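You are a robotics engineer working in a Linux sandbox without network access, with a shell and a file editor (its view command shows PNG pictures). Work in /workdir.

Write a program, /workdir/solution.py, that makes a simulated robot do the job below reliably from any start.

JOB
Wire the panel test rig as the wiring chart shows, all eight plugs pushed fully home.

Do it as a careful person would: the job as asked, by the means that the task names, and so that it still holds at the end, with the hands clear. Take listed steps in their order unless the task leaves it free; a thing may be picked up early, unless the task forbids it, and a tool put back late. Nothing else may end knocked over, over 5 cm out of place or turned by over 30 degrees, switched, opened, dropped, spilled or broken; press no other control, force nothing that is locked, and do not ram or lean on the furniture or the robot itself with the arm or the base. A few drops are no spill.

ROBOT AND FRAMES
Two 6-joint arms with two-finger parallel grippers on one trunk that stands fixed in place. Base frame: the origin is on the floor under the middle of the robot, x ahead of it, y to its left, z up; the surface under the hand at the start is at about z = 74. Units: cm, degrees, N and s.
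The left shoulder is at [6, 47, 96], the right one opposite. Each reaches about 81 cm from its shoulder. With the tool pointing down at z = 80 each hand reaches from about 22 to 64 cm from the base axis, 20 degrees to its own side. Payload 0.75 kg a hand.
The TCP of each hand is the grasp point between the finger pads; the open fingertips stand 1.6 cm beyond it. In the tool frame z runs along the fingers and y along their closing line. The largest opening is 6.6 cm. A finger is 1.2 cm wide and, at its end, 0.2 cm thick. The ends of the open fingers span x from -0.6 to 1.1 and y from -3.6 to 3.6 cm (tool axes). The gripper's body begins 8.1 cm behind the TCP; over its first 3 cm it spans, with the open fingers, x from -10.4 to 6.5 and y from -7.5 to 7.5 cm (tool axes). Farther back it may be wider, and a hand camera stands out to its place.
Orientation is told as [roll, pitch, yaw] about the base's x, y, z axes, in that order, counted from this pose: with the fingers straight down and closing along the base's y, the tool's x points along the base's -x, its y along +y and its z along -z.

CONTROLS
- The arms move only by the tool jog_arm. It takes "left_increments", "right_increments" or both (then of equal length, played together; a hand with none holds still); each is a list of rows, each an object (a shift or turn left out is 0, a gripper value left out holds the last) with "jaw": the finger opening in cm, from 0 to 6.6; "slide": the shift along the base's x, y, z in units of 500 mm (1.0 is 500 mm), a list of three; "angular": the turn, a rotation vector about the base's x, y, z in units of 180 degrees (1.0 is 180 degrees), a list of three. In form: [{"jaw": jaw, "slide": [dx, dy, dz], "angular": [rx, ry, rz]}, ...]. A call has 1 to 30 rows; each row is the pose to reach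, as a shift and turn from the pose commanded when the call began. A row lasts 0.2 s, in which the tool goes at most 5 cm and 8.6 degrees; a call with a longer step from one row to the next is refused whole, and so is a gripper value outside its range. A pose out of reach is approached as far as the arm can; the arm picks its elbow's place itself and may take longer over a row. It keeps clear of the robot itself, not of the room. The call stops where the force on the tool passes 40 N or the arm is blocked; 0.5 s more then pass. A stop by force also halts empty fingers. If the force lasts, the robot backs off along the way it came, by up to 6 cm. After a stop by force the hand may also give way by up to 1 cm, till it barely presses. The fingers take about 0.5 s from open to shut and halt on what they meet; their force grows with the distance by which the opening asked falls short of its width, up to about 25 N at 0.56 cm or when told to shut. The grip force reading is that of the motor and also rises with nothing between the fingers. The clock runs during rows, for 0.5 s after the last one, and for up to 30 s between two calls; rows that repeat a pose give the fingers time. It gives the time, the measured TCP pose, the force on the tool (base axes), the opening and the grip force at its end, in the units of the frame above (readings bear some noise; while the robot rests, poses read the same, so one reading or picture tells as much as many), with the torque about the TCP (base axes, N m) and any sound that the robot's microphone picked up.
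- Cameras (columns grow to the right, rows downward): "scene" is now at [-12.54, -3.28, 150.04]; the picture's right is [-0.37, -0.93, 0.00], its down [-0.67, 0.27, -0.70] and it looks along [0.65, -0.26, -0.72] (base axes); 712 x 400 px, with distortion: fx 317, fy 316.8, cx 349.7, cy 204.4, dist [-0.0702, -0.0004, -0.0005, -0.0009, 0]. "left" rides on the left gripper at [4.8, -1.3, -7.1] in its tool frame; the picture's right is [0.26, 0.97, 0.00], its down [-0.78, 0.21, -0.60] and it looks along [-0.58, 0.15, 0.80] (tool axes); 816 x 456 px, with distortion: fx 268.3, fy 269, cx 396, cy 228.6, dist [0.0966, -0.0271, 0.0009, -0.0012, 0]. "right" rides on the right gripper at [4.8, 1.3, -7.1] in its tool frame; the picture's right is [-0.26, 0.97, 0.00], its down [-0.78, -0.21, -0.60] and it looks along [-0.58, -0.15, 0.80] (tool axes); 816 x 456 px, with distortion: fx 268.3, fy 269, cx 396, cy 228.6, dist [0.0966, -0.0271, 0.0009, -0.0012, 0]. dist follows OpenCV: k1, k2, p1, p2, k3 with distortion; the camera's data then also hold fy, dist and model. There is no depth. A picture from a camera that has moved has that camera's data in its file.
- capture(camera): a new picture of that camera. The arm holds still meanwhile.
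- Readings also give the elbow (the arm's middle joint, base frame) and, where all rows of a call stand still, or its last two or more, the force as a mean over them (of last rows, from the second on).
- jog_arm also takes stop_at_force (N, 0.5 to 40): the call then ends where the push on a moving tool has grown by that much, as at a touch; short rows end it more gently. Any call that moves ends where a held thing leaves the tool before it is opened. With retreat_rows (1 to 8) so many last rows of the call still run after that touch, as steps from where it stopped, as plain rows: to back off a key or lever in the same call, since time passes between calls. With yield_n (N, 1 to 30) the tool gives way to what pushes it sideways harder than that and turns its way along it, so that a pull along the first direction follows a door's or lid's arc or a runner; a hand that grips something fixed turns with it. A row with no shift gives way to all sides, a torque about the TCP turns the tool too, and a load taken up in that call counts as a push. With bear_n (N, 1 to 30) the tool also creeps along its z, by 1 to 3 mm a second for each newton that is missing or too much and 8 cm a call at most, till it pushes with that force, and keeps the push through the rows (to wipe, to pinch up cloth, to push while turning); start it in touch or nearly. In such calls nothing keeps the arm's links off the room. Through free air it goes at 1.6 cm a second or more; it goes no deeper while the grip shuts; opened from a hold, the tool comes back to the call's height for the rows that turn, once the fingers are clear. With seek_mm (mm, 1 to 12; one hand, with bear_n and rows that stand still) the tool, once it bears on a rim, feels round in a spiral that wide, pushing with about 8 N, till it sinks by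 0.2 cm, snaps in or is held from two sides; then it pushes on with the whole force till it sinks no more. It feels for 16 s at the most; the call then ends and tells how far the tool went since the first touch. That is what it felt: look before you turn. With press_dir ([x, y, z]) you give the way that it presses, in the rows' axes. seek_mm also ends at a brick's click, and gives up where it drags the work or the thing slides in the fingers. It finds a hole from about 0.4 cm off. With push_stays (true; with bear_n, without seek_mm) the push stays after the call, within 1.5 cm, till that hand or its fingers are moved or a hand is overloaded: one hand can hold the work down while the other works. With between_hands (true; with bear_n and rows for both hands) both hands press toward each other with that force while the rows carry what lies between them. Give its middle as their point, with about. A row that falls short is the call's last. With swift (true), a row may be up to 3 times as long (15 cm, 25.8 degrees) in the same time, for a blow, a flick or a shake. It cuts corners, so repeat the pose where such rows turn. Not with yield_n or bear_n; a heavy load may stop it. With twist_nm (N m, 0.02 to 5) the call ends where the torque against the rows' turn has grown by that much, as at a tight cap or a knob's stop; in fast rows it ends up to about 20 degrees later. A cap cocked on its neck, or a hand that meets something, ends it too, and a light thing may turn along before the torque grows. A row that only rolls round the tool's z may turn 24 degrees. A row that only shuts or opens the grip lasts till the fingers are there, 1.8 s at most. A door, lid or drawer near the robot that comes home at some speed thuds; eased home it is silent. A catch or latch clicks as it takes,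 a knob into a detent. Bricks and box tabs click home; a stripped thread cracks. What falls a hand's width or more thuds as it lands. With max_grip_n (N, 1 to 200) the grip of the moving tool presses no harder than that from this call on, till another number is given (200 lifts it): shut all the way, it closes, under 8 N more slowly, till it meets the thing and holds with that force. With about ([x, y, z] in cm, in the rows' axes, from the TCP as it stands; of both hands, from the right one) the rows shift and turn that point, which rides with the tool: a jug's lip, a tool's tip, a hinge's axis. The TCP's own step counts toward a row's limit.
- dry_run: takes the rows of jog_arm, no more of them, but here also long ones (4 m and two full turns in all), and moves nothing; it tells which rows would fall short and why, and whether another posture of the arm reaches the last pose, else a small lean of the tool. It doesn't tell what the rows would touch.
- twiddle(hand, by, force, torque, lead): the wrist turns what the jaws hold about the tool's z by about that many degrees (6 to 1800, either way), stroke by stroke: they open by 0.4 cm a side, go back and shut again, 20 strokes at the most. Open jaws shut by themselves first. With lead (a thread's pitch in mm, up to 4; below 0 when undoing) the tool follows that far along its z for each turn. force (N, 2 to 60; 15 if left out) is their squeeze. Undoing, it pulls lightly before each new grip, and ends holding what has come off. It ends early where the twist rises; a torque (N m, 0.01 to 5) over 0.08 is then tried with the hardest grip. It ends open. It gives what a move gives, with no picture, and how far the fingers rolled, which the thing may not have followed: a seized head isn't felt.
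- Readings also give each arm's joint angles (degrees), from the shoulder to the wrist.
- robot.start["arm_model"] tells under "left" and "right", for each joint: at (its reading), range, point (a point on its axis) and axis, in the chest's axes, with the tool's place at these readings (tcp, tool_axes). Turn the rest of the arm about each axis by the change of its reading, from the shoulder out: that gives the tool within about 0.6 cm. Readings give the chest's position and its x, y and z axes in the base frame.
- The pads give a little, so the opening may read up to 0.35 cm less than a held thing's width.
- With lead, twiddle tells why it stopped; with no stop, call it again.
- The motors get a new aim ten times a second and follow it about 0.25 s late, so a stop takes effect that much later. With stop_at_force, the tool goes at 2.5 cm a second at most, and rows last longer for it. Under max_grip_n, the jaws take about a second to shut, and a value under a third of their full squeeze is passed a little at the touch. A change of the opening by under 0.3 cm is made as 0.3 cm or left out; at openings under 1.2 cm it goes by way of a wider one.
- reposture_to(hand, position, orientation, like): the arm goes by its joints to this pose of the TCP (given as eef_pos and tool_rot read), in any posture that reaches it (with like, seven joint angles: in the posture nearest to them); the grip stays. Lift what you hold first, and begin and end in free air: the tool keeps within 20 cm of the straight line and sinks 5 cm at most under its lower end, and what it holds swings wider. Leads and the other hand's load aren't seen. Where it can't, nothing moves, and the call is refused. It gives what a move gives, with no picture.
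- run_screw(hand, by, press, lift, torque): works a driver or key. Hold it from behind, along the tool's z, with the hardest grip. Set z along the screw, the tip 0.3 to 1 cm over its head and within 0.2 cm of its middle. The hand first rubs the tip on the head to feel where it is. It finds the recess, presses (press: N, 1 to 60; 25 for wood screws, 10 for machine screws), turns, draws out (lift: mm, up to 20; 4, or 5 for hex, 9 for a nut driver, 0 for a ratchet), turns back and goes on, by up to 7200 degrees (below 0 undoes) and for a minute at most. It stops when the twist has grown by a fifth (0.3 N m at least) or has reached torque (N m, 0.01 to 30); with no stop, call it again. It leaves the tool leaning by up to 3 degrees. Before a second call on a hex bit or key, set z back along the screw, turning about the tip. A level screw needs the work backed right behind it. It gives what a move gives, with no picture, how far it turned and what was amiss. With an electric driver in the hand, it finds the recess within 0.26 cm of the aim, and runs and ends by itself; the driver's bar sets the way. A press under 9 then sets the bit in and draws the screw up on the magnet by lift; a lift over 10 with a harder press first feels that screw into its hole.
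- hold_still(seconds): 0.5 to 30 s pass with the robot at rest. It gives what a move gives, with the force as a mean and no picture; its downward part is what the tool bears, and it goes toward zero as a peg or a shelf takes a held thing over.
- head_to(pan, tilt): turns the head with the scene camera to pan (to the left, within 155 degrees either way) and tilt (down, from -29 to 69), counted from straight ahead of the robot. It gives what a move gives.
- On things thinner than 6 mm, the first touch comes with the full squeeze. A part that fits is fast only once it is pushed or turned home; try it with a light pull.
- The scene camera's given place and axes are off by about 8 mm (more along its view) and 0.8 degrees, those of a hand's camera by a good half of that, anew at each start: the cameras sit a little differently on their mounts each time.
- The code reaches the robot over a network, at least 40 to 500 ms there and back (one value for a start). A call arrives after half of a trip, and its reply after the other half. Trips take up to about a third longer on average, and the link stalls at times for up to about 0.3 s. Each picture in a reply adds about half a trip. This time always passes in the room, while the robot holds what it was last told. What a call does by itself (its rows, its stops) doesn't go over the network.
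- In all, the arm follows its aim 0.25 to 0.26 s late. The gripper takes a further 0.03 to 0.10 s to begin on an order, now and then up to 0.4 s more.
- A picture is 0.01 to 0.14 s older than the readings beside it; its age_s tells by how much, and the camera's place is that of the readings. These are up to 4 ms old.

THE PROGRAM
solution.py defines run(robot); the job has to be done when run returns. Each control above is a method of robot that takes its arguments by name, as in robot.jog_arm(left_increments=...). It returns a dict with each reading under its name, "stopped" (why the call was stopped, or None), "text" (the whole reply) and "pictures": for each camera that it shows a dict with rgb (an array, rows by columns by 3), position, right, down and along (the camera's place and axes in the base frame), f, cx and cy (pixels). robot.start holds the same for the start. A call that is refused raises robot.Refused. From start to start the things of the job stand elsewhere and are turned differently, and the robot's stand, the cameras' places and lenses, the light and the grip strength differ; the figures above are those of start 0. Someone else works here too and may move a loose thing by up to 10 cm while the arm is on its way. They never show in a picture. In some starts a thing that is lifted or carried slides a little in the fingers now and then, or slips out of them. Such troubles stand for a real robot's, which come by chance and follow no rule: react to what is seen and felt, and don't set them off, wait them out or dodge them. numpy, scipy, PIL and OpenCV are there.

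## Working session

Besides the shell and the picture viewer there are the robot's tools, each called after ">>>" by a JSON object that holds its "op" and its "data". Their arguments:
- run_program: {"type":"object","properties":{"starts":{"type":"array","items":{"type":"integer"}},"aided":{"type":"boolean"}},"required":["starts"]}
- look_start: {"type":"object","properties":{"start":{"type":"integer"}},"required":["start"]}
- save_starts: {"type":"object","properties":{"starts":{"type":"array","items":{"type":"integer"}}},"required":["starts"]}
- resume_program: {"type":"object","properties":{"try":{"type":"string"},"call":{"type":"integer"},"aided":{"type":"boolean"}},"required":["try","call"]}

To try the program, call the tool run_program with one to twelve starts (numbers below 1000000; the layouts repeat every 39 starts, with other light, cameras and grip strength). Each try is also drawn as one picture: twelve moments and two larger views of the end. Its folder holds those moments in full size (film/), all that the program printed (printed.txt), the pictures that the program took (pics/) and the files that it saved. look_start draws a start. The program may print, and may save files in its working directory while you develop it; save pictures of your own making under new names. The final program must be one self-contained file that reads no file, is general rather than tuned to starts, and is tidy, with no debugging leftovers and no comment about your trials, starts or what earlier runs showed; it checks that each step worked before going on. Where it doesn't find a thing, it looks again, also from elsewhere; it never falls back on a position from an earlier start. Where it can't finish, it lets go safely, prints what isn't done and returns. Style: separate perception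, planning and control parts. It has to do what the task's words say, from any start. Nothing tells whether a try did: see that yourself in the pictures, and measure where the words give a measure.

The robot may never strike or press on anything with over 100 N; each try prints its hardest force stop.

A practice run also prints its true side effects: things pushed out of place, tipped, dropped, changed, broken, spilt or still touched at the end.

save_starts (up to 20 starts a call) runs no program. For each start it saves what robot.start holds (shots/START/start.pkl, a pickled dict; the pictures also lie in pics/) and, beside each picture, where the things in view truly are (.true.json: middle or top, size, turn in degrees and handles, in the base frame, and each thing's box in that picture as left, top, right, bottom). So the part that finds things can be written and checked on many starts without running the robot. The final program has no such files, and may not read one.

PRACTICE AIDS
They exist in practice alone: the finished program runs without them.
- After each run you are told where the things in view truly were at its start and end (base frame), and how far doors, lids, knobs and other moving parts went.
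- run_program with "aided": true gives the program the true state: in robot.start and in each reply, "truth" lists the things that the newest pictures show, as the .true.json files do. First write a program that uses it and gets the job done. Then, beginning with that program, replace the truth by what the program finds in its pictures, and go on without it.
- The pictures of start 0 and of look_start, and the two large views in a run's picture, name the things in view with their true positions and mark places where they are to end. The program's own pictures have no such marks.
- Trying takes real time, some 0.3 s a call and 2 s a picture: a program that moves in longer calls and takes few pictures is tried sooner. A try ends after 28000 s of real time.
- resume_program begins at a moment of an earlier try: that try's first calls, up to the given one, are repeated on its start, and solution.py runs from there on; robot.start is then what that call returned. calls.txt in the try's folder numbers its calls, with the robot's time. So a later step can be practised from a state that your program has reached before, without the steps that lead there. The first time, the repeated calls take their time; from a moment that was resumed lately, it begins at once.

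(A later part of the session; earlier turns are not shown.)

```bash
cd /workdir && dev/build.sh && wc -l solution.py && cat dev/build.sh && sed -n 1,330p solution.py
```

```text
1598 solution.py
#!/bin/bash
# build.sh [extra files]: library parts + extras -> solution.py ; library alone -> dev/lib.py
cd /workdir
cat dev/src/[1-5]*.py > dev/lib.py
cat dev/lib.py "$@" > solution.py
python3 -c "import ast;ast.parse(open('solution.py').read())"
"""Wires the panel test rig: four leads, eight plugs, each pushed home.

Lengths are in cm.  All work is planned in the rig's frame: the origin is on the board, in
the plane of the four box fronts and in the middle of the rig; x points into the boxes, y to
the left, z up.  A plug's frame has its origin at the front of the body, x along the tip.
"""
import itertools
from collections import Counter, namedtuple
from contextlib import contextmanager
from functools import partial

import cv2
import numpy as np
from scipy.spatial.transform import Rotation


# ======================================================================================
# Geometry
# ======================================================================================

def turn(vector):
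    """The rotation matrix of a rotation vector in radians."""
    return cv2.Rodrigues(np.asarray(vector, float))[0]


def frame(rotation=np.eye(3), place=(0, 0, 0)):
    pose = np.eye(4)
    pose[:3, :3], pose[:3, 3] = rotation, place
    return pose


def posed(place=(0, 0, 0), roll=0.0, pitch=0.0, yaw=0.0):
    """A pose from a place and turns about the fixed x, y and z axes, in degrees."""
    return frame(Rotation.from_euler("xyz", [roll, pitch, yaw], degrees=True).as_matrix(), place)


def inverse(pose):
    return frame(pose[:3, :3].T, -pose[:3, :3].T @ pose[:3, 3])


def carried(pose, points):
    return np.asarray(points) @ pose[:3, :3].T + pose[:3, 3]


def shifted(pose, shift):
    return frame(pose[:3, :3], pose[:3, 3] + shift)


def nudged(pose, step):
    """The pose turned about its own origin by step[:3] and shifted by step[3:]."""
    return frame(turn(step[:3]) @ pose[:3, :3], pose[:3, 3] + step[3:])


def offset(pose, origin):
    """The step that nudges origin onto pose."""
    spin = Rotation.from_matrix(pose[:3, :3] @ origin[:3, :3].T).as_rotvec()
    return np.r_[spin, pose[:3, 3] - origin[:3, 3]]


def apart(pose, other):
    return np.linalg.norm(pose[:3, 3] - other[:3, 3])


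def hinge(axis, point, angle):
    rotation = turn(axis * angle)
    return frame(rotation, point - rotation @ point)


def heading(pose):
    """Where the pose's x axis points, in degrees about z."""
    return np.degrees(np.arctan2(pose[1, 0], pose[0, 0]))


def spread(degrees, lengths):
    """The covariance of a pose step from its standard deviations."""
    return np.diag(np.r_[np.radians(degrees) * np.ones(3), np.asarray(lengths) * np.ones(3)] ** 2)


def disc(size):
    return cv2.getStructuringElement(cv2.MORPH_ELLIPSE, (int(size) | 1,) * 2)


def blurred(image, sigma):
    return cv2.GaussianBlur(image, (0, 0), sigma)


def sampled(image, pixels, border=0.0):
    """The image's values at an array of pixel places (rows by columns by 2)."""
    return cv2.remap(image, pixels.astype(np.float32), None, cv2.INTER_LINEAR, borderValue=border)


# ======================================================================================
# The equipment
# ======================================================================================

# Body width and height; the tip's length, width and height; whether the tip is round; the mix of
# red, green and blue in which the plug stands out most; whether the tip stands out in it as well.
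Kind = namedtuple("Kind", "width height tip round mix pale")
KINDS = {
    "red": Kind(1.3, 1.3, (1.0, 0.55, 0.55), True, (1.0, -0.6, -0.4), False),
    "yellow": Kind(1.2, 1.2, (1.4, 0.35, 0.35), True, (0.5, 0.5, -1.0), False),
    "blue": Kind(2.6, 1.2, (0.9, 1.7, 0.48), False, (-0.3, -0.7, 1.0), False),
    "white": Kind(1.6, 1.2, (0.9, 0.9, 0.75), False, (1.3, 0.0, -0.95), True),
}
BODY_LENGTH, BODY_ROUNDING = 2.8, 0.3
SLEEVE_LENGTH, SLEEVE_RADII = 1.0, (0.37, 0.255)
MIDDLE = posed((-BODY_LENGTH / 2, 0, 0))

# The wiring chart: the two sockets that each lead joins, with their y, the left one first.
CHART = {
    "red": (("supply OUT", 27.5), ("tester DC IN", 9.0)),
    "yellow": (("keypad OUT", 17.5), ("tester KEYS", 3.8)),
    "blue": (("tester SIGNAL", -1.8), ("panel SIGNAL", -18.0)),
    "white": (("tester LAMP", -7.2), ("panel LAMP", -25.0)),
}
SOCKET_HEIGHT = 3.2
SOCKET_SIZES = {"red": (0.66, 0.66), "yellow": (0.44, 0.44), "blue": (1.9, 0.6), "white": (1.04, 0.84)}
BOX_HEIGHT = 7.6

# The print on the box fronts: text, y of its middle, z of its foot, height of its letters.
LABELS = (
    ("12 V SUPPLY", 27.5, 6.41, 0.69), ("OUT", 27.5, 4.45, 0.943),
    ("KEYPAD", 17.5, 5.89, 0.816), ("OUT", 17.5, 4.44, 0.943),
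    ("PANEL TESTER", 1.0, 6.47, 0.572), ("DC IN", 8.98, 4.45, 0.943), ("KEYS", 3.8, 4.45, 0.943),
    ("SIGNAL", -1.8, 4.565, 0.708), ("LAMP", -7.2, 4.445, 0.943),
    ("TEST PANEL", -21.49, 5.955, 0.698), ("SIGNAL", -18.0, 4.555, 0.708), ("LAMP", -25.0, 4.435, 0.943),
)

# Its bold sans-serif letters, 50 units high: the advance, then the outlines.
FONT = {
    " ": (20.2,),
    "1": (40.4, "17,50 5,42 5,35 17,42 17,8 5,8 5,1 37,1 37,8 26,8 26,50"),
    "2": (40.4, "10,49 5,44 4,38 12,37 16,43 23,43 27,37 23,30 6,14 3,7 3,1 37,1 37,8 14,8 17,14 33,28 36,38 "
                "33,47 25,51 16,51"),
    "A": (52.5, "19,50 1,1 11,1 15,14 35,14 39,1 49,1 31,50", "25,43 32,21 18,21"),
    "C": (52.5, "21,51 11,48 5,40 2,28 3,15 8,7 15,2 26,0 34,1 42,5 49,14 41,17 34,9 27,8 20,9 15,14 12,21 12,33 "
                "17,40 24,43 33,43 40,35 48,38 44,45 38,49 31,51"),
    "D": (52.5, "4,50 4,1 29,1 40,6 45,13 48,21 48,32 44,41 39,46 30,50",
          "14,43 25,43 34,38 38,27 35,14 27,8 14,8"),
    "E": (48.5, "4,50 4,1 45,1 45,9 14,9 14,22 41,22 41,30 14,30 14,43 43,43 43,50"),
    "G": (56.5, "15,49 7,44 2,33 2,20 6,9 14,3 24,0 37,1 51,7 51,27 29,27 29,19 42,19 42,12 27,7 17,11 12,26 "
                "17,40 28,44 35,42 41,36 50,39 43,47 35,51 25,51"),
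    "I": (20.2, "4,50 4,1 14,1 14,50"),
    "K": (52.5, "49,50 37,50 14,28 14,50 4,50 4,1 14,1 14,19 20,24 39,1 51,1 27,30"),
    "L": (44.4, "4,50 4,1 41,1 41,9 14,9 14,50"),
    "M": (60.5, "4,50 4,1 13,1 13,40 25,1 33,1 45,40 45,1 54,1 54,50 41,50 29,13 18,50"),
    "N": (52.5, "4,50 4,1 13,1 13,39 34,1 47,1 47,50 38,50 38,12 16,50"),
    "O": (56.5, "17,50 8,45 4,36 2,25 4,14 10,5 19,1 30,0 39,2 46,7 51,16 53,27 50,38 44,46 37,50 27,51",
          "23,43 33,43 41,36 42,21 36,9 22,8 14,16 12,30 16,39"),
    "P": (48.5, "4,50 4,1 14,1 14,18 33,19 41,24 45,34 42,45 31,50", "14,43 29,43 35,38 34,30 29,26 14,26"),
    "R": (52.5, "3,50 3,1 13,1 13,21 26,20 38,1 49,1 36,22 44,28 47,36 43,46 34,50",
          "13,43 31,43 36,39 36,33 32,28 13,28"),
    "S": (48.5, "14,50 8,48 4,43 4,32 11,25 31,20 35,15 32,9 25,8 16,9 11,15 1,13 7,4 14,1 26,0 35,2 42,7 45,16 "
                "42,23 36,28 16,32 13,38 19,44 28,43 33,38 43,39 38,48 30,51"),
    "T": (44.4, "0,50 0,43 16,43 16,1 26,1 26,43 42,43 42,50"),
    "U": (52.5, "47,50 37,50 37,16 33,9 26,8 18,9 14,15 14,50 4,50 4,14 10,4 18,1 29,0 37,2 44,7 47,16"),
    "V": (48.5, "0,50 18,1 29,1 47,50 36,50 23,9 10,50"),
    "Y": (48.5, "45,50 34,50 23,29 11,50 0,50 18,21 18,1 28,1 28,21"),
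}
KERNING = {"PA": -5.4, "LY": -6.7, "L ": -1.3}

# One finger in the tool frame, with y counted outward from half the opening: the corners of
# its wedge (the first three are its tip), and the round knuckle above it.
WEDGE = np.array([[-0.2, 0, 1.56], [0.776, 0, 1.585], [0.754, 0.166, 1.662],
                  [-2.576, 0.67, -5.04], [2.631, 0.574, -4.498], [1.86, 2.527, -3.686]])
KNUCKLE = np.array([[1.66 + 1.03 * np.cos(a), y, -4.94 + 1.03 * np.sin(a)]
                    for a in np.linspace(0, 2 * np.pi, 12, endpoint=False) for y in (2.1, 2.7)]
                   + [[x, y, -7.0] for x in (-2.6, 2.0) for y in (0.8, 2.7)])
FINGERTIP = np.array([0.29, 0.0, 1.6])
FINGERS_DOWN = frame(np.diag([-1.0, 1.0, -1.0]))
WIDE_OPEN = 6.6
SIDES = {"left": 1, "right": -1}
WRIST = 20.0                        # behind the TCP
ARM_LENGTH = 60.6                   # from the shoulder to the wrist, with the elbow halfway
PLATE_FRONT = 18.0                  # of the plate that the arms stand on, in the base frame


def nominal_mount(side):
    """The hand camera in the tool frame, as drawn."""
    sign = SIDES[side]
    along = np.array([-0.577, 0.153 * sign, 0.802])
    right = np.array([0.256 * sign, 0.967, 0.0])
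    left_vectors, _, right_vectors = np.linalg.svd(np.stack([right, np.cross(along, right), along], 1))
    return frame(left_vectors @ right_vectors, [4.8, -1.3 * sign, -7.1])


def both_fingers(points, gap):
    return [(points + [0, gap / 2, 0]) * [1, sign, 1] for sign in (1, -1)]


HAND = np.concatenate(both_fingers(np.r_[WEDGE, (WEDGE[:3] + WEDGE[3:]) / 2, KNUCKLE], 3.0)
                      + [list(itertools.product((-10.4, 6.5), (-7.5, 7.5), (-8.1, -11.1)))])
HAND_BACK = np.array([[3, -5.5, -8], [3, 5.5, -8], [3, 0, -15.5]])


def plug_parts(colour):
    """Point clouds whose convex hulls are a plug's body, cable sleeve and tip."""
    kind = KINDS[colour]
    count = np.arange(400) + 0.5
    rise, spin = 1 - count / 200, count * 2.39996
    ball = np.c_[np.sqrt(1 - rise ** 2) * np.cos(spin), np.sqrt(1 - rise ** 2) * np.sin(spin), rise]
    core = np.array([BODY_LENGTH, kind.width, kind.height]) / 2 - BODY_ROUNDING - 0.01
    body = np.sign(ball) * core + ball * BODY_ROUNDING - [BODY_LENGTH / 2, 0, 0]
    angles = np.linspace(0, 2 * np.pi, 32, endpoint=False)
    ring = np.c_[0 * angles, np.cos(angles), np.sin(angles)]
    sleeve = np.r_[ring * SLEEVE_RADII[0] - [BODY_LENGTH, 0, 0],
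                   ring * SLEEVE_RADII[1] - [BODY_LENGTH + SLEEVE_LENGTH, 0, 0]]
    tip = np.array(list(itertools.product((0, 1), (-0.5, 0.5), (-0.5, 0.5)))) * kind.tip
    return body, sleeve, tip


PARTS = {colour: plug_parts(colour) for colour in KINDS}


def solids_of(plugs):
    return [carried(pose, part) for colour, pose in plugs for part in PARTS[colour]]


def lying(colour, x, y, yaw=0.0):
    """The pose of a plug that lies flat on the board."""
    return posed((x, y, KINDS[colour].height / 2), yaw=yaw)


def seated(y):
    """The pose of a plug that is home in the socket at y."""
    return posed((0, y, SOCKET_HEIGHT))


# ======================================================================================
# Perception
# ======================================================================================

class View:
    """A picture from a hand camera, with its lens and the opening of the fingers in it."""

    ray_grids = {}

    def __init__(self, picture, gap):
        self.rgb = np.asarray(picture["rgb"], np.float32)
        self.grey = self.rgb.mean(2)
        self.focal = np.array([picture["f"], picture.get("fy", picture["f"])], float)
        self.centre = np.array([picture["cx"], picture["cy"]], float)
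        self.lens = np.array(picture.get("dist", [0] * 5), float)
        self.gap = gap
        self.pose = None                                   # the camera in the rig's frame
        self.located = False                               # whether the box fronts bear that pose out
        self.clear = np.ones(self.grey.shape, np.float32)  # 0 where a finger is in the way

    def project(self, camera, points):
        """The pixels of points for a camera posed in their frame; far outside if not in view."""
        local = (np.asarray(points) - camera[:3, 3]) @ camera[:3, :3]
        depth = np.maximum(local[..., 2], 1e-3)
        x, y = local[..., 0] / depth, local[..., 1] / depth
        k1, k2, p1, p2, k3 = self.lens
        square = np.minimum(x * x + y * y, 4.0)
        radial = 1 + square * (k1 + square * (k2 + square * k3))
        pixels = np.stack([x * radial + 2 * p1 * x * y + p2 * (square + 2 * x * x),
                           y * radial + 2 * p2 * x * y + p1 * (square + 2 * y * y)], -1) * self.focal + self.centre
        pixels[(local[..., 2] < 0.5) | (square > 3.2)] = -1e4
        return pixels

    def rays(self):
        """For each pixel, x and y of its ray at depth 1."""
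        key = (*self.focal, *self.centre, *self.lens)
        if key not in View.ray_grids:
            matrix = np.array([[self.focal[0], 0, self.centre[0]], [0, self.focal[1], self.centre[1]], [0, 0, 1]])
            pixels = np.mgrid[:self.grey.shape[0], :self.grey.shape[1]][::-1].reshape(2, -1).T
            rays = cv2.undistortPointsIter(pixels[:, None].astype(float), matrix, self.lens, None, None, (3, 12, 1e-9))
            View.ray_grids[key] = rays.reshape(*self.grey.shape, 2).astype(np.float32)
        return View.ray_grids[key]

    def covered(self, camera, solids):
        """Which pixels the convex hulls of these point clouds cover."""
        scale, half = 280, 560
        canvas = np.zeros((2 * half, 2 * half), np.float32)
        for points in solids:
            local = carried(inverse(camera), points)
            flat = np.clip(local[:, :2] / np.maximum(local[:, 2:], 0.15), -50, 50) * scale + half
            if local[:, 2].max() > 0.5:
                cv2.fillConvexPoly(canvas, cv2.convexHull(np.round(flat * 8).astype(np.int32)), 1.0, shift=3)
        return sampled(canvas, self.rays() * scale + half) > 0.5

    def mask_fingers(self, mount):
        self.clear = (~self.covered(mount, both_fingers(np.r_[WEDGE, KNUCKLE], self.gap))).astype(np.float32)

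    def channel(self, colour):
        """The picture in the mix of colours in which a plug is brighter than the board."""
        return blurred(self.rgb @ np.float32(KINDS[colour].mix), 0.7)

    def tones(self):
        """Brightness and warmth of colour, alike in light and in shadow."""
        return np.log(blurred(self.rgb, 0.9) + 10) @ np.float32([[15, 70], [15, 0], [15, -70]])


def find_edges(image, pixels, normals, reach):
    """How far along each normal the image falls (with several channels: changes) most steeply, and by how much."""
    steps = np.arange(-reach - 1, reach + 1.01, 0.5)
    profile = sampled(image, pixels[:, None] + steps[None, :, None] * normals[:, None], float("nan"))
    fall, steps = profile[:, :-2] - profile[:, 2:], steps[1:-1]
    if fall.ndim == 3:
        fall = np.linalg.norm(fall, axis=2)
    outside = np.isnan(fall).any(1)
    fall = np.nan_to_num(fall)
    best = (fall * np.exp(-0.5 * (steps / reach) ** 2))[:, 1:-1].argmax(1) + 1
    before, peak, after = (fall[np.arange(len(fall)), best + k] for k in (-1, 0, 1))
    between = np.clip(0.5 * (before - after) / np.minimum(before - 2 * peak + after, -1e-6), -1, 1)
    return steps[best] + 0.5 * between, np.where(outside, 0, np.maximum(peak, 0))


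def normals_of(tangents):
    return np.c_[tangents[:, 1], -tangents[:, 0]] / (np.linalg.norm(tangents, axis=1, keepdims=True) + 1e-12)


def normal_slopes(project, normals):
    """How far points move along their normals for each unit of a pose step."""
    still = project(np.zeros(6))
    return np.stack([((project(step) - still) * normals).sum(1) / 1e-4 for step in np.eye(6) * 1e-4], 1)


# ---- The camera on its hand, from the edges of the fingers ---------------------------

def finger_edges(gap, share):
    """Points on the fingers' edges, from the tip up to a share of their length, and their directions."""
    points, directions, middles = [], [], []
    for corners in both_fingers(WEDGE, gap):
        for first, second, begin, end, count in ((0, 3, 0.02, 0.85 * share, 40), (0, 1, 0.15, 0.85, 10),
                                                 (2, 5, 0.03, 0.7 * share, 40)):
            edge = corners[second] - corners[first]
            points.append(corners[first] + np.linspace(begin, end, count)[:, None] * edge)
            directions.append(np.tile(edge, (count, 1)))
```

```bash
cd /workdir && sed -n 330,700p solution.py
```

```text
            directions.append(np.tile(edge, (count, 1)))
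            middles.append(np.tile(corners[[0, 1, 3, 5]].mean(0), (count, 1)))
    return [np.concatenate(part) for part in (points, directions, middles)]


def fit_mount(views, side):
    """The camera in the frame of the fingers: of the fits from many guesses, the one that most edges agree with."""
    drawn = nominal_mount(side)
    images = [-np.log(blurred(view.grey, 0.9) + 25) for view in views]
    fits = [refine_mount(views, images, shifted(drawn, shift), drawn)
            for shift in itertools.product((0, -0.8, 0.8), repeat=3)]
    return max(fits, key=lambda fit: fit[1])[0]


def refine_mount(views, images, mount, drawn):
    """Fits a guess at the camera's seat to the fingers' edges; gives it with the share of them that agree."""
    prior = np.linalg.inv(spread(0.45, 0.5))
    for reach, share in ((24, 0.45), (16, 0.6), (10, 0.8), (6, 1), (4, 1), (3, 1), (2, 1)):
        found = []
        for view, image in zip(views, images):
            points, directions, middles = finger_edges(view.gap, share)
            pixels = view.project(mount, points)
            normals = normals_of(view.project(mount, points + 0.01 * directions) - pixels)
            inward = view.project(mount, points + 0.05 * (middles - points)) - pixels
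            normals *= -np.sign((normals * inward).sum(1))[:, None]
            slopes = normal_slopes(lambda step: view.project(nudged(mount, step), points), normals)
            found.append((slopes, *find_edges(image, pixels, normals, reach)))
        slopes, misses, strengths = (np.concatenate(part) for part in zip(*found))
        step = np.zeros(6)
        for width in np.geomspace(reach, max(reach / 5, 0.5), 6):
            weights = np.clip(strengths / 0.2, 0, 1) ** 2 / (1 + ((misses - slopes @ step) / width) ** 2) ** 2
            weights /= 5 * max(width, 1) ** 2
            step = np.linalg.solve(slopes.T @ (slopes * weights[:, None]) + prior,
                                   slopes.T @ (weights * misses) + prior @ offset(drawn, mount))
        mount = nudged(mount, step)
    return mount, np.mean((np.abs(misses - slopes @ step) < 1) & (strengths > 0.05))


# ---- The camera in the rig's frame, from the print and the sockets -------------------

class Fronts:
    """A drawing of the box fronts, and ways to match a picture with it."""

    LEFT, TOP, CELL, SIZE = 32.0, 8.0, 0.01, (640, 6240)
    Level = namedtuple("Level", "cell ink points near")

    def __init__(self):
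        drawing = np.zeros(self.SIZE, np.uint8)
        for outlines in itertools.chain(self.letters(), self.sockets()):
            cells = [np.round((([self.LEFT, self.TOP] - line) / self.CELL - 0.5) * 8) for line in outlines]
            cv2.fillPoly(drawing, [line.astype(np.int32) for line in cells], 255, shift=3)
        self.levels = {}
        for factor in (4, 8, 16):
            cell = self.CELL * factor
            ink = cv2.resize(drawing, None, fx=1 / factor, fy=1 / factor, interpolation=cv2.INTER_AREA)
            ink = ink.astype(np.float32) / 255
            rows, columns = np.indices(ink.shape) + 0.5
            points = np.stack([0 * rows, self.LEFT - columns * cell, self.TOP - rows * cell], -1)
            near = cv2.dilate((ink > 0.1).astype(np.float32), disc(0.6 / cell))
            self.levels[factor] = self.Level(cell, ink, points, near)

    @staticmethod
    def letters():
        for text, middle, foot, height in LABELS:
            pens = np.cumsum([0] + [FONT[c][0] + KERNING.get(text[i:i + 2], 0) for i, c in enumerate(text)])
            for letter, pen in zip(text, pens - pens[-1] / 2):
                outlines = [np.array([point.split(",") for point in line.split()], float) for line in FONT[letter][1:]]
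                yield [[middle, foot] + (line + [pen, 0]) * [-1, 1] * height / 50 for line in outlines]

    @staticmethod
    def sockets():
        angles = np.linspace(0, 2 * np.pi, 24, endpoint=False)
        circle, square = np.c_[np.cos(angles), np.sin(angles)], np.array([[1, 1], [1, -1], [-1, -1], [-1, 1]])
        for colour, ends in CHART.items():
            for _, y in ends:
                yield [[y, SOCKET_HEIGHT] + (circle if KINDS[colour].round else square) * SOCKET_SIZES[colour] / 2]

    @staticmethod
    def darkness(view, hidden):
        """How much darker each pixel is than its surroundings, and where that can be trusted."""
        paper = cv2.morphologyEx(blurred(view.grey, 1.0), cv2.MORPH_CLOSE, disc(35))
        usable = cv2.erode(view.clear * ~hidden, disc(7), borderValue=0)
        return np.clip(1 - view.grey / np.maximum(paper, 1), 0, 1), usable

    def search(self, view, dark, guess, doubt):
        """The few camera poses, within the doubt about a guess, under which the picture looks most like the drawing."""
        level, wide = self.levels[16], np.minimum(2.5 * np.sqrt(np.diag(doubt)), [0.11, 0.11, 0.11, 13, 18, 5])
        if wide[3:].max() < 0.7:
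            return [guess]
        depths, rolls, yaws = (step * np.arange(-(count := int(wide[axis] / step + 0.3)), count + 1)
                               for axis, step in ((3, 1.0), (0, 0.05), (2, 0.1)))
        pad = ((wide[:3:-1] + 0.5) / level.cell).astype(int)
        rows, columns = np.indices(np.array(level.ink.shape) + 2 * pad) - pad[:, None, None] + 0.5
        points = np.stack([0 * rows, self.LEFT - columns * level.cell, self.TOP - rows * level.cell], -1)
        pattern = (blurred(level.ink, 0.8) - blurred(level.ink, 4)).astype(np.float32)
        found = []
        for depth, roll, yaw in itertools.product(depths, rolls, yaws):
            camera = nudged(guess, np.array([roll, 0, yaw, depth, 0, 0]))
            pixels = view.project(camera, points)
            usable = sampled(dark[1], pixels)
            seen = sampled(dark[0], pixels) * usable
            seen = (blurred(seen, 0.8) - blurred(seen, 4)) * usable
            energy = cv2.matchTemplate(seen ** 2, level.near, cv2.TM_CCORR)
            scores = cv2.matchTemplate(seen, pattern, cv2.TM_CCORR) / np.sqrt(np.maximum(energy, 0) + 2)
            down, right = (np.array(np.unravel_index(scores.argmax(), scores.shape)) - pad) * level.cell
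            found.append((scores.max(), shifted(camera, [0, right, down])))
        return [camera for _, camera in sorted(found, key=lambda entry: -entry[0])[:4]]

    @staticmethod
    def as_seen(view, dark, camera, ink, points, near, cell):
        """The drawing, blurred as much as fits the picture best."""
        pixels = view.project(camera, points)
        chosen = (sampled(dark[1], pixels) > 0.99) & (near > 0)
        if chosen.sum() < 20:
            return ink
        seen, rays = sampled(dark[0], pixels)[chosen], points[chosen] - camera[:3, 3]
        grain = np.median(rays @ camera[:3, 2]) / view.focal[0] / cell
        slant = min(np.median(np.linalg.norm(rays, axis=1) / np.linalg.norm(rays[:, :2], axis=1)), 3)
        options = [cv2.GaussianBlur(ink, (0, 0), sigmaX=max(size * grain, 0.5), sigmaY=max(size * grain * slant, 0.5))
                   for size in (0.45, 0.7, 1.0, 1.4)]
        return max(options, key=lambda option: option[chosen] @ seen / (np.linalg.norm(option[chosen]) + 1e-6))

    def align(self, view, dark, camera, expected, doubt, rough=False):
        """Refines a camera pose; gives it with its covariance, the likeness and the ink seen (cm2)."""
        prior = np.linalg.inv(doubt)
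        for factor, blur in ((16, 0.5), (16, 0.3)) * rough + ((16, 0.2), (8, 0.1), (4, 0.04)):
            whole = self.levels[factor]
            shown = np.flatnonzero((sampled(dark[1], view.project(camera, whole.points[::3, ::3])) > 0).any(0))
            if not len(shown):
                return camera, doubt, 0.0, 0.0
            part = np.s_[:, max(3 * shown[0] - 12, 0):3 * shown[-1] + 15]
            cell, points, near = whole.cell, whole.points[part], whole.near[part]
            ink = self.as_seen(view, dark, camera, whole.ink[part], points, near, cell)
            slope_z, slope_y = np.gradient(-ink / cell)
            for _ in range(4):
                pixels = view.project(camera, points)
                usable = (sampled(dark[1], pixels) > 0.99) * near
                chosen, seen = usable > 0, sampled(dark[0], pixels)
                if (ink * usable).sum() * cell ** 2 < 0.1:
                    return camera, doubt, 0.0, 0.0
                real, drawn, along_y, along_z = (blurred(image * usable, blur / cell)[chosen]
                                                 for image in (seen, ink, slope_y, slope_z))
                misses = real / max(real @ drawn / (drawn @ drawn), 0.3) - drawn
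                rays = points[chosen] - camera[:3, 3]
                pulls = np.c_[-(along_y * rays[:, 1] + along_z * rays[:, 2]) / rays[:, 0], along_y, along_z]
                slopes = np.c_[np.cross(rays, pulls), pulls]
                local = np.zeros(usable.shape, np.float32)
                local[chosen] = misses ** 2
                local = (blurred(local, 0.25 / cell) / np.maximum(blurred(usable, 0.25 / cell), 1e-3))[chosen]
                noise = max(np.median(local), 1e-4)
                density = view.focal.prod() * np.abs(rays[:, 0]) / np.maximum(rays @ camera[:3, 2], 1) ** 3
                weights = np.minimum(density, blur ** -2) * cell ** 2 / (30 * noise) / (1 + (local / (4 * noise)) ** 2)
                covariance = np.linalg.inv(slopes.T @ (slopes * weights[:, None]) + prior)
                camera = nudged(camera, covariance @ (slopes.T @ (weights * misses) + prior @ offset(expected, camera)))
        return camera, covariance, np.corrcoef(real, drawn)[0, 1], (ink * usable).sum() * cell ** 2

    def match(self, view, expected, doubt, solids):
        """Gives what align gives for the best camera pose, and whether that pose can be relied on."""
        dark = self.darkness(view, view.covered(expected, solids))
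        guesses = self.search(view, dark, expected, doubt)
        searched = len(guesses) > 1
        fit = max((self.align(view, dark, guess, expected, doubt, searched) for guess in guesses),
                  key=lambda fit: fit[2])
        if searched:
            fit = self.align(view, self.darkness(view, view.covered(fit[0], solids)), fit[0], expected, doubt)
        likeness, ink = fit[2:]
        if searched:
            return *fit, (likeness > 0.87 and ink > 3) or (likeness > 0.96 and ink > 1.5)
        return *fit, likeness > 0.8 and ink > 0.3


# ---- Plugs ---------------------------------------------------------------------------

LYING_DOUBT = spread([1, 1, 10], [0.5, 0.5, 0.01])
HELD_DOUBT = spread([0.5, 8, 0.3], [0.4, 0.01, 0.3])
SEATED_DOUBT = spread([5, 1, 1], [0.2, 0.02, 0.02])
DROOPING_DOUBT = spread(4, [0.4, 0.1, 0.12])


def between_fingers(pose):
    """A plug's pose in the tool frame once the fingers have centred it and squared it up."""
    lean = np.arctan2(-pose[2, 0], pose[0, 0])
    side = np.sign(pose[1, 1])
    return frame(turn([0, lean, 0]) @ np.diag([1, side, side]), pose[:3, 3] * [1, 0, 1])


def plug_outline(view, camera, parts):
    """Points on the silhouette of a plug's parts for a camera in its frame, with their pixels and normals."""
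    hulls = []
    for cloud in parts:
        local = carried(inverse(camera), cloud)
        flat = (local[:, :2] / np.maximum(local[:, 2:], 0.5) * view.focal).astype(np.float32)
        order = cv2.convexHull(flat, returnPoints=False).ravel()
        hulls.append((cloud[order], flat[order]))
    points, directions = [], []
    for corners, flat in hulls:
        both = np.c_[corners, flat][np.r_[:len(flat), 0]]
        way = np.r_[0, np.cumsum(np.linalg.norm(np.diff(both[:, 3:], axis=0), axis=1))]
        marks = np.linspace(0, way[-1], int(np.clip(way[-1] / 1.5, 12, 200)), endpoint=False)
        behind, here, ahead = (np.stack([np.interp((marks + lead) % way[-1], way, column) for column in both.T], 1)
                               for lead in (-0.7, 0, 0.7))
        keep = here[:, 0] > 0.08 - BODY_LENGTH - SLEEVE_LENGTH
        for other in (other for _, other in hulls if other is not flat):
            keep &= [cv2.pointPolygonTest(other, (float(u), float(v)), True) < -1.5 for u, v in here[:, 3:]]
        points.append(here[keep, :3])
        directions.append((ahead - behind)[keep, :3])
    points, directions = np.concatenate(points), np.concatenate(directions)
    pixels = view.project(camera, points)
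    return points, pixels, normals_of(view.project(camera, points + 0.1 * directions) - pixels)


def fit_plug(view, image, camera, parts, guess, doubt, reaches=(8, 5, 3, 2, 2)):
    """Fits a plug's pose to the silhouette of its parts in an image made from the view.

    Camera and guess share a frame; doubt is the covariance of the guess in the plug's own axes,
    about the middle of its body.  Gives the pose and the share of the outline that agrees.
    """
    prior, clear = np.linalg.inv(doubt), cv2.erode(view.clear, disc(3), borderValue=0)

    def plug(step):
        return guess @ MIDDLE @ nudged(np.eye(4), step) @ inverse(MIDDLE)

    state = np.zeros(6)
    for reach in reaches:
        points, pixels, normals = plug_outline(view, inverse(plug(state)) @ camera, parts)
        shown = sampled(clear, pixels[None])[0] > 0.99 if len(points) else np.zeros(0, bool)
        if shown.sum() < 12:
            return guess, 0.0
        points, pixels, normals = points[shown], pixels[shown], normals[shown]
        misses, strengths = find_edges(image, pixels, normals, reach)
        slopes = normal_slopes(lambda step: view.project(camera, carried(plug(state + step), points)), normals)
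        trust = np.clip(strengths / max(0.5 * np.median(strengths), 2.0), 0, 1) ** 2
        step = np.zeros(6)
        for width in np.geomspace(reach, max(reach / 3, 0.7), 4):
            weights = trust / (1 + ((misses - slopes @ step) / width) ** 2) ** 2 / (3 * width ** 2)
            step = np.linalg.solve(slopes.T @ (slopes * weights[:, None]) + prior,
                                   slopes.T @ (weights * misses) - prior @ state)
        state += step
    return plug(state), np.mean((np.abs(misses - slopes @ step) < 1.2) & (strengths > 1.5))


def visible_parts(colour):
    """The parts of a loose plug that stand out from their surroundings."""
    return PARTS[colour][:3 if KINDS[colour].pale else 2]


def fit_lying(view, colour, guess):
    """How a plug lies on the board, from a guess that may be some way off along its length."""
    fit = partial(fit_plug, view, view.channel(colour), view.pose, visible_parts(colour))
    fits = [fit(guess @ posed((x, 0, 0)), LYING_DOUBT, (5, 3, 2, 2)) for x in (0, -0.5, 0.5)]
    return max(fits, key=lambda found: found[1])


def fit_held(view, mount, colour, expected):
    """How a plug sits between the fingers, where it may have slid or swung."""
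    pale = KINDS[colour].pale
    fit = partial(fit_plug, view, view.tones() if pale else view.channel(colour), mount, visible_parts(colour))
    fits = [fit(expected @ MIDDLE @ posed((x, 0, z), pitch=pitch) @ inverse(MIDDLE), HELD_DOUBT)
            for x, z, pitch in itertools.product((0, -0.5, 0.5), (0, -0.4, 0.4), (0, -12, 12))]
    best, _ = max(fits, key=lambda found: found[1] - 0.12 * apart(found[0], expected))
    slid, still = fit(best, HELD_DOUBT, (3, 3, 2, 2, 2)), fit(expected, HELD_DOUBT / 25, (4, 3, 2, 2))
    return still if pale and still[1] > slid[1] - 0.08 else slid  # a pale outline is too faint to trust on its own


def fit_plugged(view, colour, seat):
    """How a plug sits in its socket: home and straight, or standing out and drooping."""
    image = view.tones() if KINDS[colour].pale else view.channel(colour)
    fit = partial(fit_plug, view, image, view.pose, PARTS[colour][:2])
    home = fit(seat, SEATED_DOUBT)
    out = max((fit(shifted(seat, [-gap, 0, 0]), DROOPING_DOUBT) for gap in (0.4, 0.8)), key=lambda found: found[1])
    return home if home[1] > out[1] - 0.1 else out


# ---- The leads on the board ----------------------------------------------------------

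Sighting = namedtuple("Sighting", "colour pose quality")


def same_spot(plug, other):
    return apart(plug @ MIDDLE, other @ MIDDLE) < 1.2


class BoardMap:
    """A picture redrawn from straight above, as the share of each cell that each lead's colour fills."""

    CELL, CORNER, SIZE = 0.1, np.array([-32.0, -46.0, 0.5]), (320, 920)
    POINTS = CORNER + CELL * np.stack([*np.indices(SIZE), np.zeros(SIZE)], -1)

    def __init__(self, view, plugs=()):
        self.view = view
        usable = cv2.erode(view.clear * ~view.covered(view.pose, solids_of(plugs)), disc(7), borderValue=0)
        pixels = view.project(view.pose, self.POINTS)
        self.framed, top = sampled(usable, pixels) > 0.99, sampled(blurred(view.rgb, 0.6), pixels)
        usual = np.median(top[self.framed], 0) if self.framed.any() else np.ones(3)
        self.shown = self.framed & (top.max(2) > 0.3 * usual.max())
        top[~self.shown] = usual
        ground = cv2.medianBlur(top.astype(np.uint8), 71).astype(np.float32)
        red, green, blue = np.log((top + 10) / (ground + 10)).transpose(2, 0, 1)
        shares = {"red": red - green - 0.3 * np.maximum(green - blue, 0),
                  "yellow": green - blue - 0.2 * np.maximum(red - green, 0),
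                  "blue": (blue - red) / 0.7,
                  "white": np.expm1(np.minimum(red, 1.5 * blue + 0.1))}
        self.shares = {colour: np.maximum(share, 0) * self.shown for colour, share in shares.items()}

    def stencil(self, colour, spot, yaw, half):
        """The cells that a plug with its middle at a spot fills, with the first piece of its cable."""
        pose = lying(colour, *spot[:2], yaw) @ inverse(MIDDLE)
        body, sleeve, tip = PARTS[colour]
        cable = np.array(list(itertools.product((-2.2, 0), (-0.1, 0.1), (-0.1, 0)))) + [sleeve[:, 0].min(), 0, 0]
        eye, canvas = self.view.pose[:3, 3], np.zeros((2 * half + 1,) * 2, np.float32)
        for cloud, value in ((tip, 0.5 * KINDS[colour].pale), (body[::5], 1), (sleeve[::4], 1), (cable, 2)):
            rays = carried(pose, cloud) - eye
            cells = (eye + rays * (spot[2] - eye[2]) / rays[:, 2:] - spot)[:, 1::-1] / self.CELL + half
            cv2.fillConvexPoly(canvas, cv2.convexHull(np.round(cells * 8).astype(np.int32)), value, shift=3)
        return canvas

    def plug_near(self, colour, spot):
        """The plug that best explains the colour about a spot, if one does and it is in full view."""
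        half, slack = 52, 12
        row, column = np.clip(np.round((spot - self.CORNER)[:2] / self.CELL), 0, np.array(self.SIZE) - 1).astype(int)
        spot, size = self.POINTS[row, column], 2 * (half + slack) + 1
        share, shown, framed = (np.pad(layer, half + slack)[row:row + size, column:column + size].astype(np.float32)
                                for layer in (self.shares[colour], self.shown, self.framed))
        level = max(blurred(share, 2.5)[half:-half, half:-half].max(), 0.3)
        evidence = (np.minimum(share / level, 1) - 0.35) * shown
        matches = []
        for yaw in range(0, 360, 12):
            stencil = self.stencil(colour, spot, yaw, half)
            scores = cv2.matchTemplate(evidence.astype(np.float32), stencil, cv2.TM_CCORR)
            down, right = np.unravel_index(scores.argmax(), scores.shape)
            in_view = framed[down:, right:][:len(stencil), :len(stencil)][stencil > 0].mean()
            matches.append((scores.max(), *(spot[:2] + (np.array([down, right]) - slack) * self.CELL), yaw, in_view))
        score, x, y, yaw, in_view = max(matches)
        if score <= 0 or in_view <= 0.85:
            return None
        pose, quality = fit_lying(self.view, colour, lying(colour, x, y, yaw) @ inverse(MIDDLE))
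        return Sighting(colour, pose, quality) if quality > 0.5 else None

    def plugs(self, colour):
        """The plugs of one colour that lie in view."""
        kernel = disc(12).astype(np.float32)
        fullness = cv2.filter2D(self.shares[colour], -1, kernel / kernel.sum())
        found = []
        for _ in range(5):
            if fullness.max() < 0.5:
                break
            spot = self.POINTS[np.unravel_index(fullness.argmax(), fullness.shape)]
            fullness[np.linalg.norm(self.POINTS - spot, axis=2) < 1.2] = 0
            plug = self.plug_near(colour, spot)
            if plug:
                found.append(plug)
                local = np.abs(carried(inverse(plug.pose @ MIDDLE), self.POINTS))
                fullness[(local[..., 0] < 2.8) & (local[..., 1] < KINDS[colour].width / 2 + 0.7)] = 0
        return found


class Survey:
    """What several pictures of the board show together: the loose plugs, and the cells that each lead covers."""

    def __init__(self, refuted=()):
        self.refuted = refuted  # poses at which a close look has shown no plug
        self.sightings = []
        self.covers = {colour: np.zeros(BoardMap.SIZE, bool) for colour in KINDS}
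        self.shown = np.zeros(BoardMap.SIZE, bool)

    def add(self, board):
        self.shown |= board.shown
        for colour in KINDS:
            self.covers[colour] |= board.shares[colour] > 0.35
            for plug in board.plugs(colour):
                doubts = sum(same_spot(plug.pose, pose) for pose in self.refuted)
```

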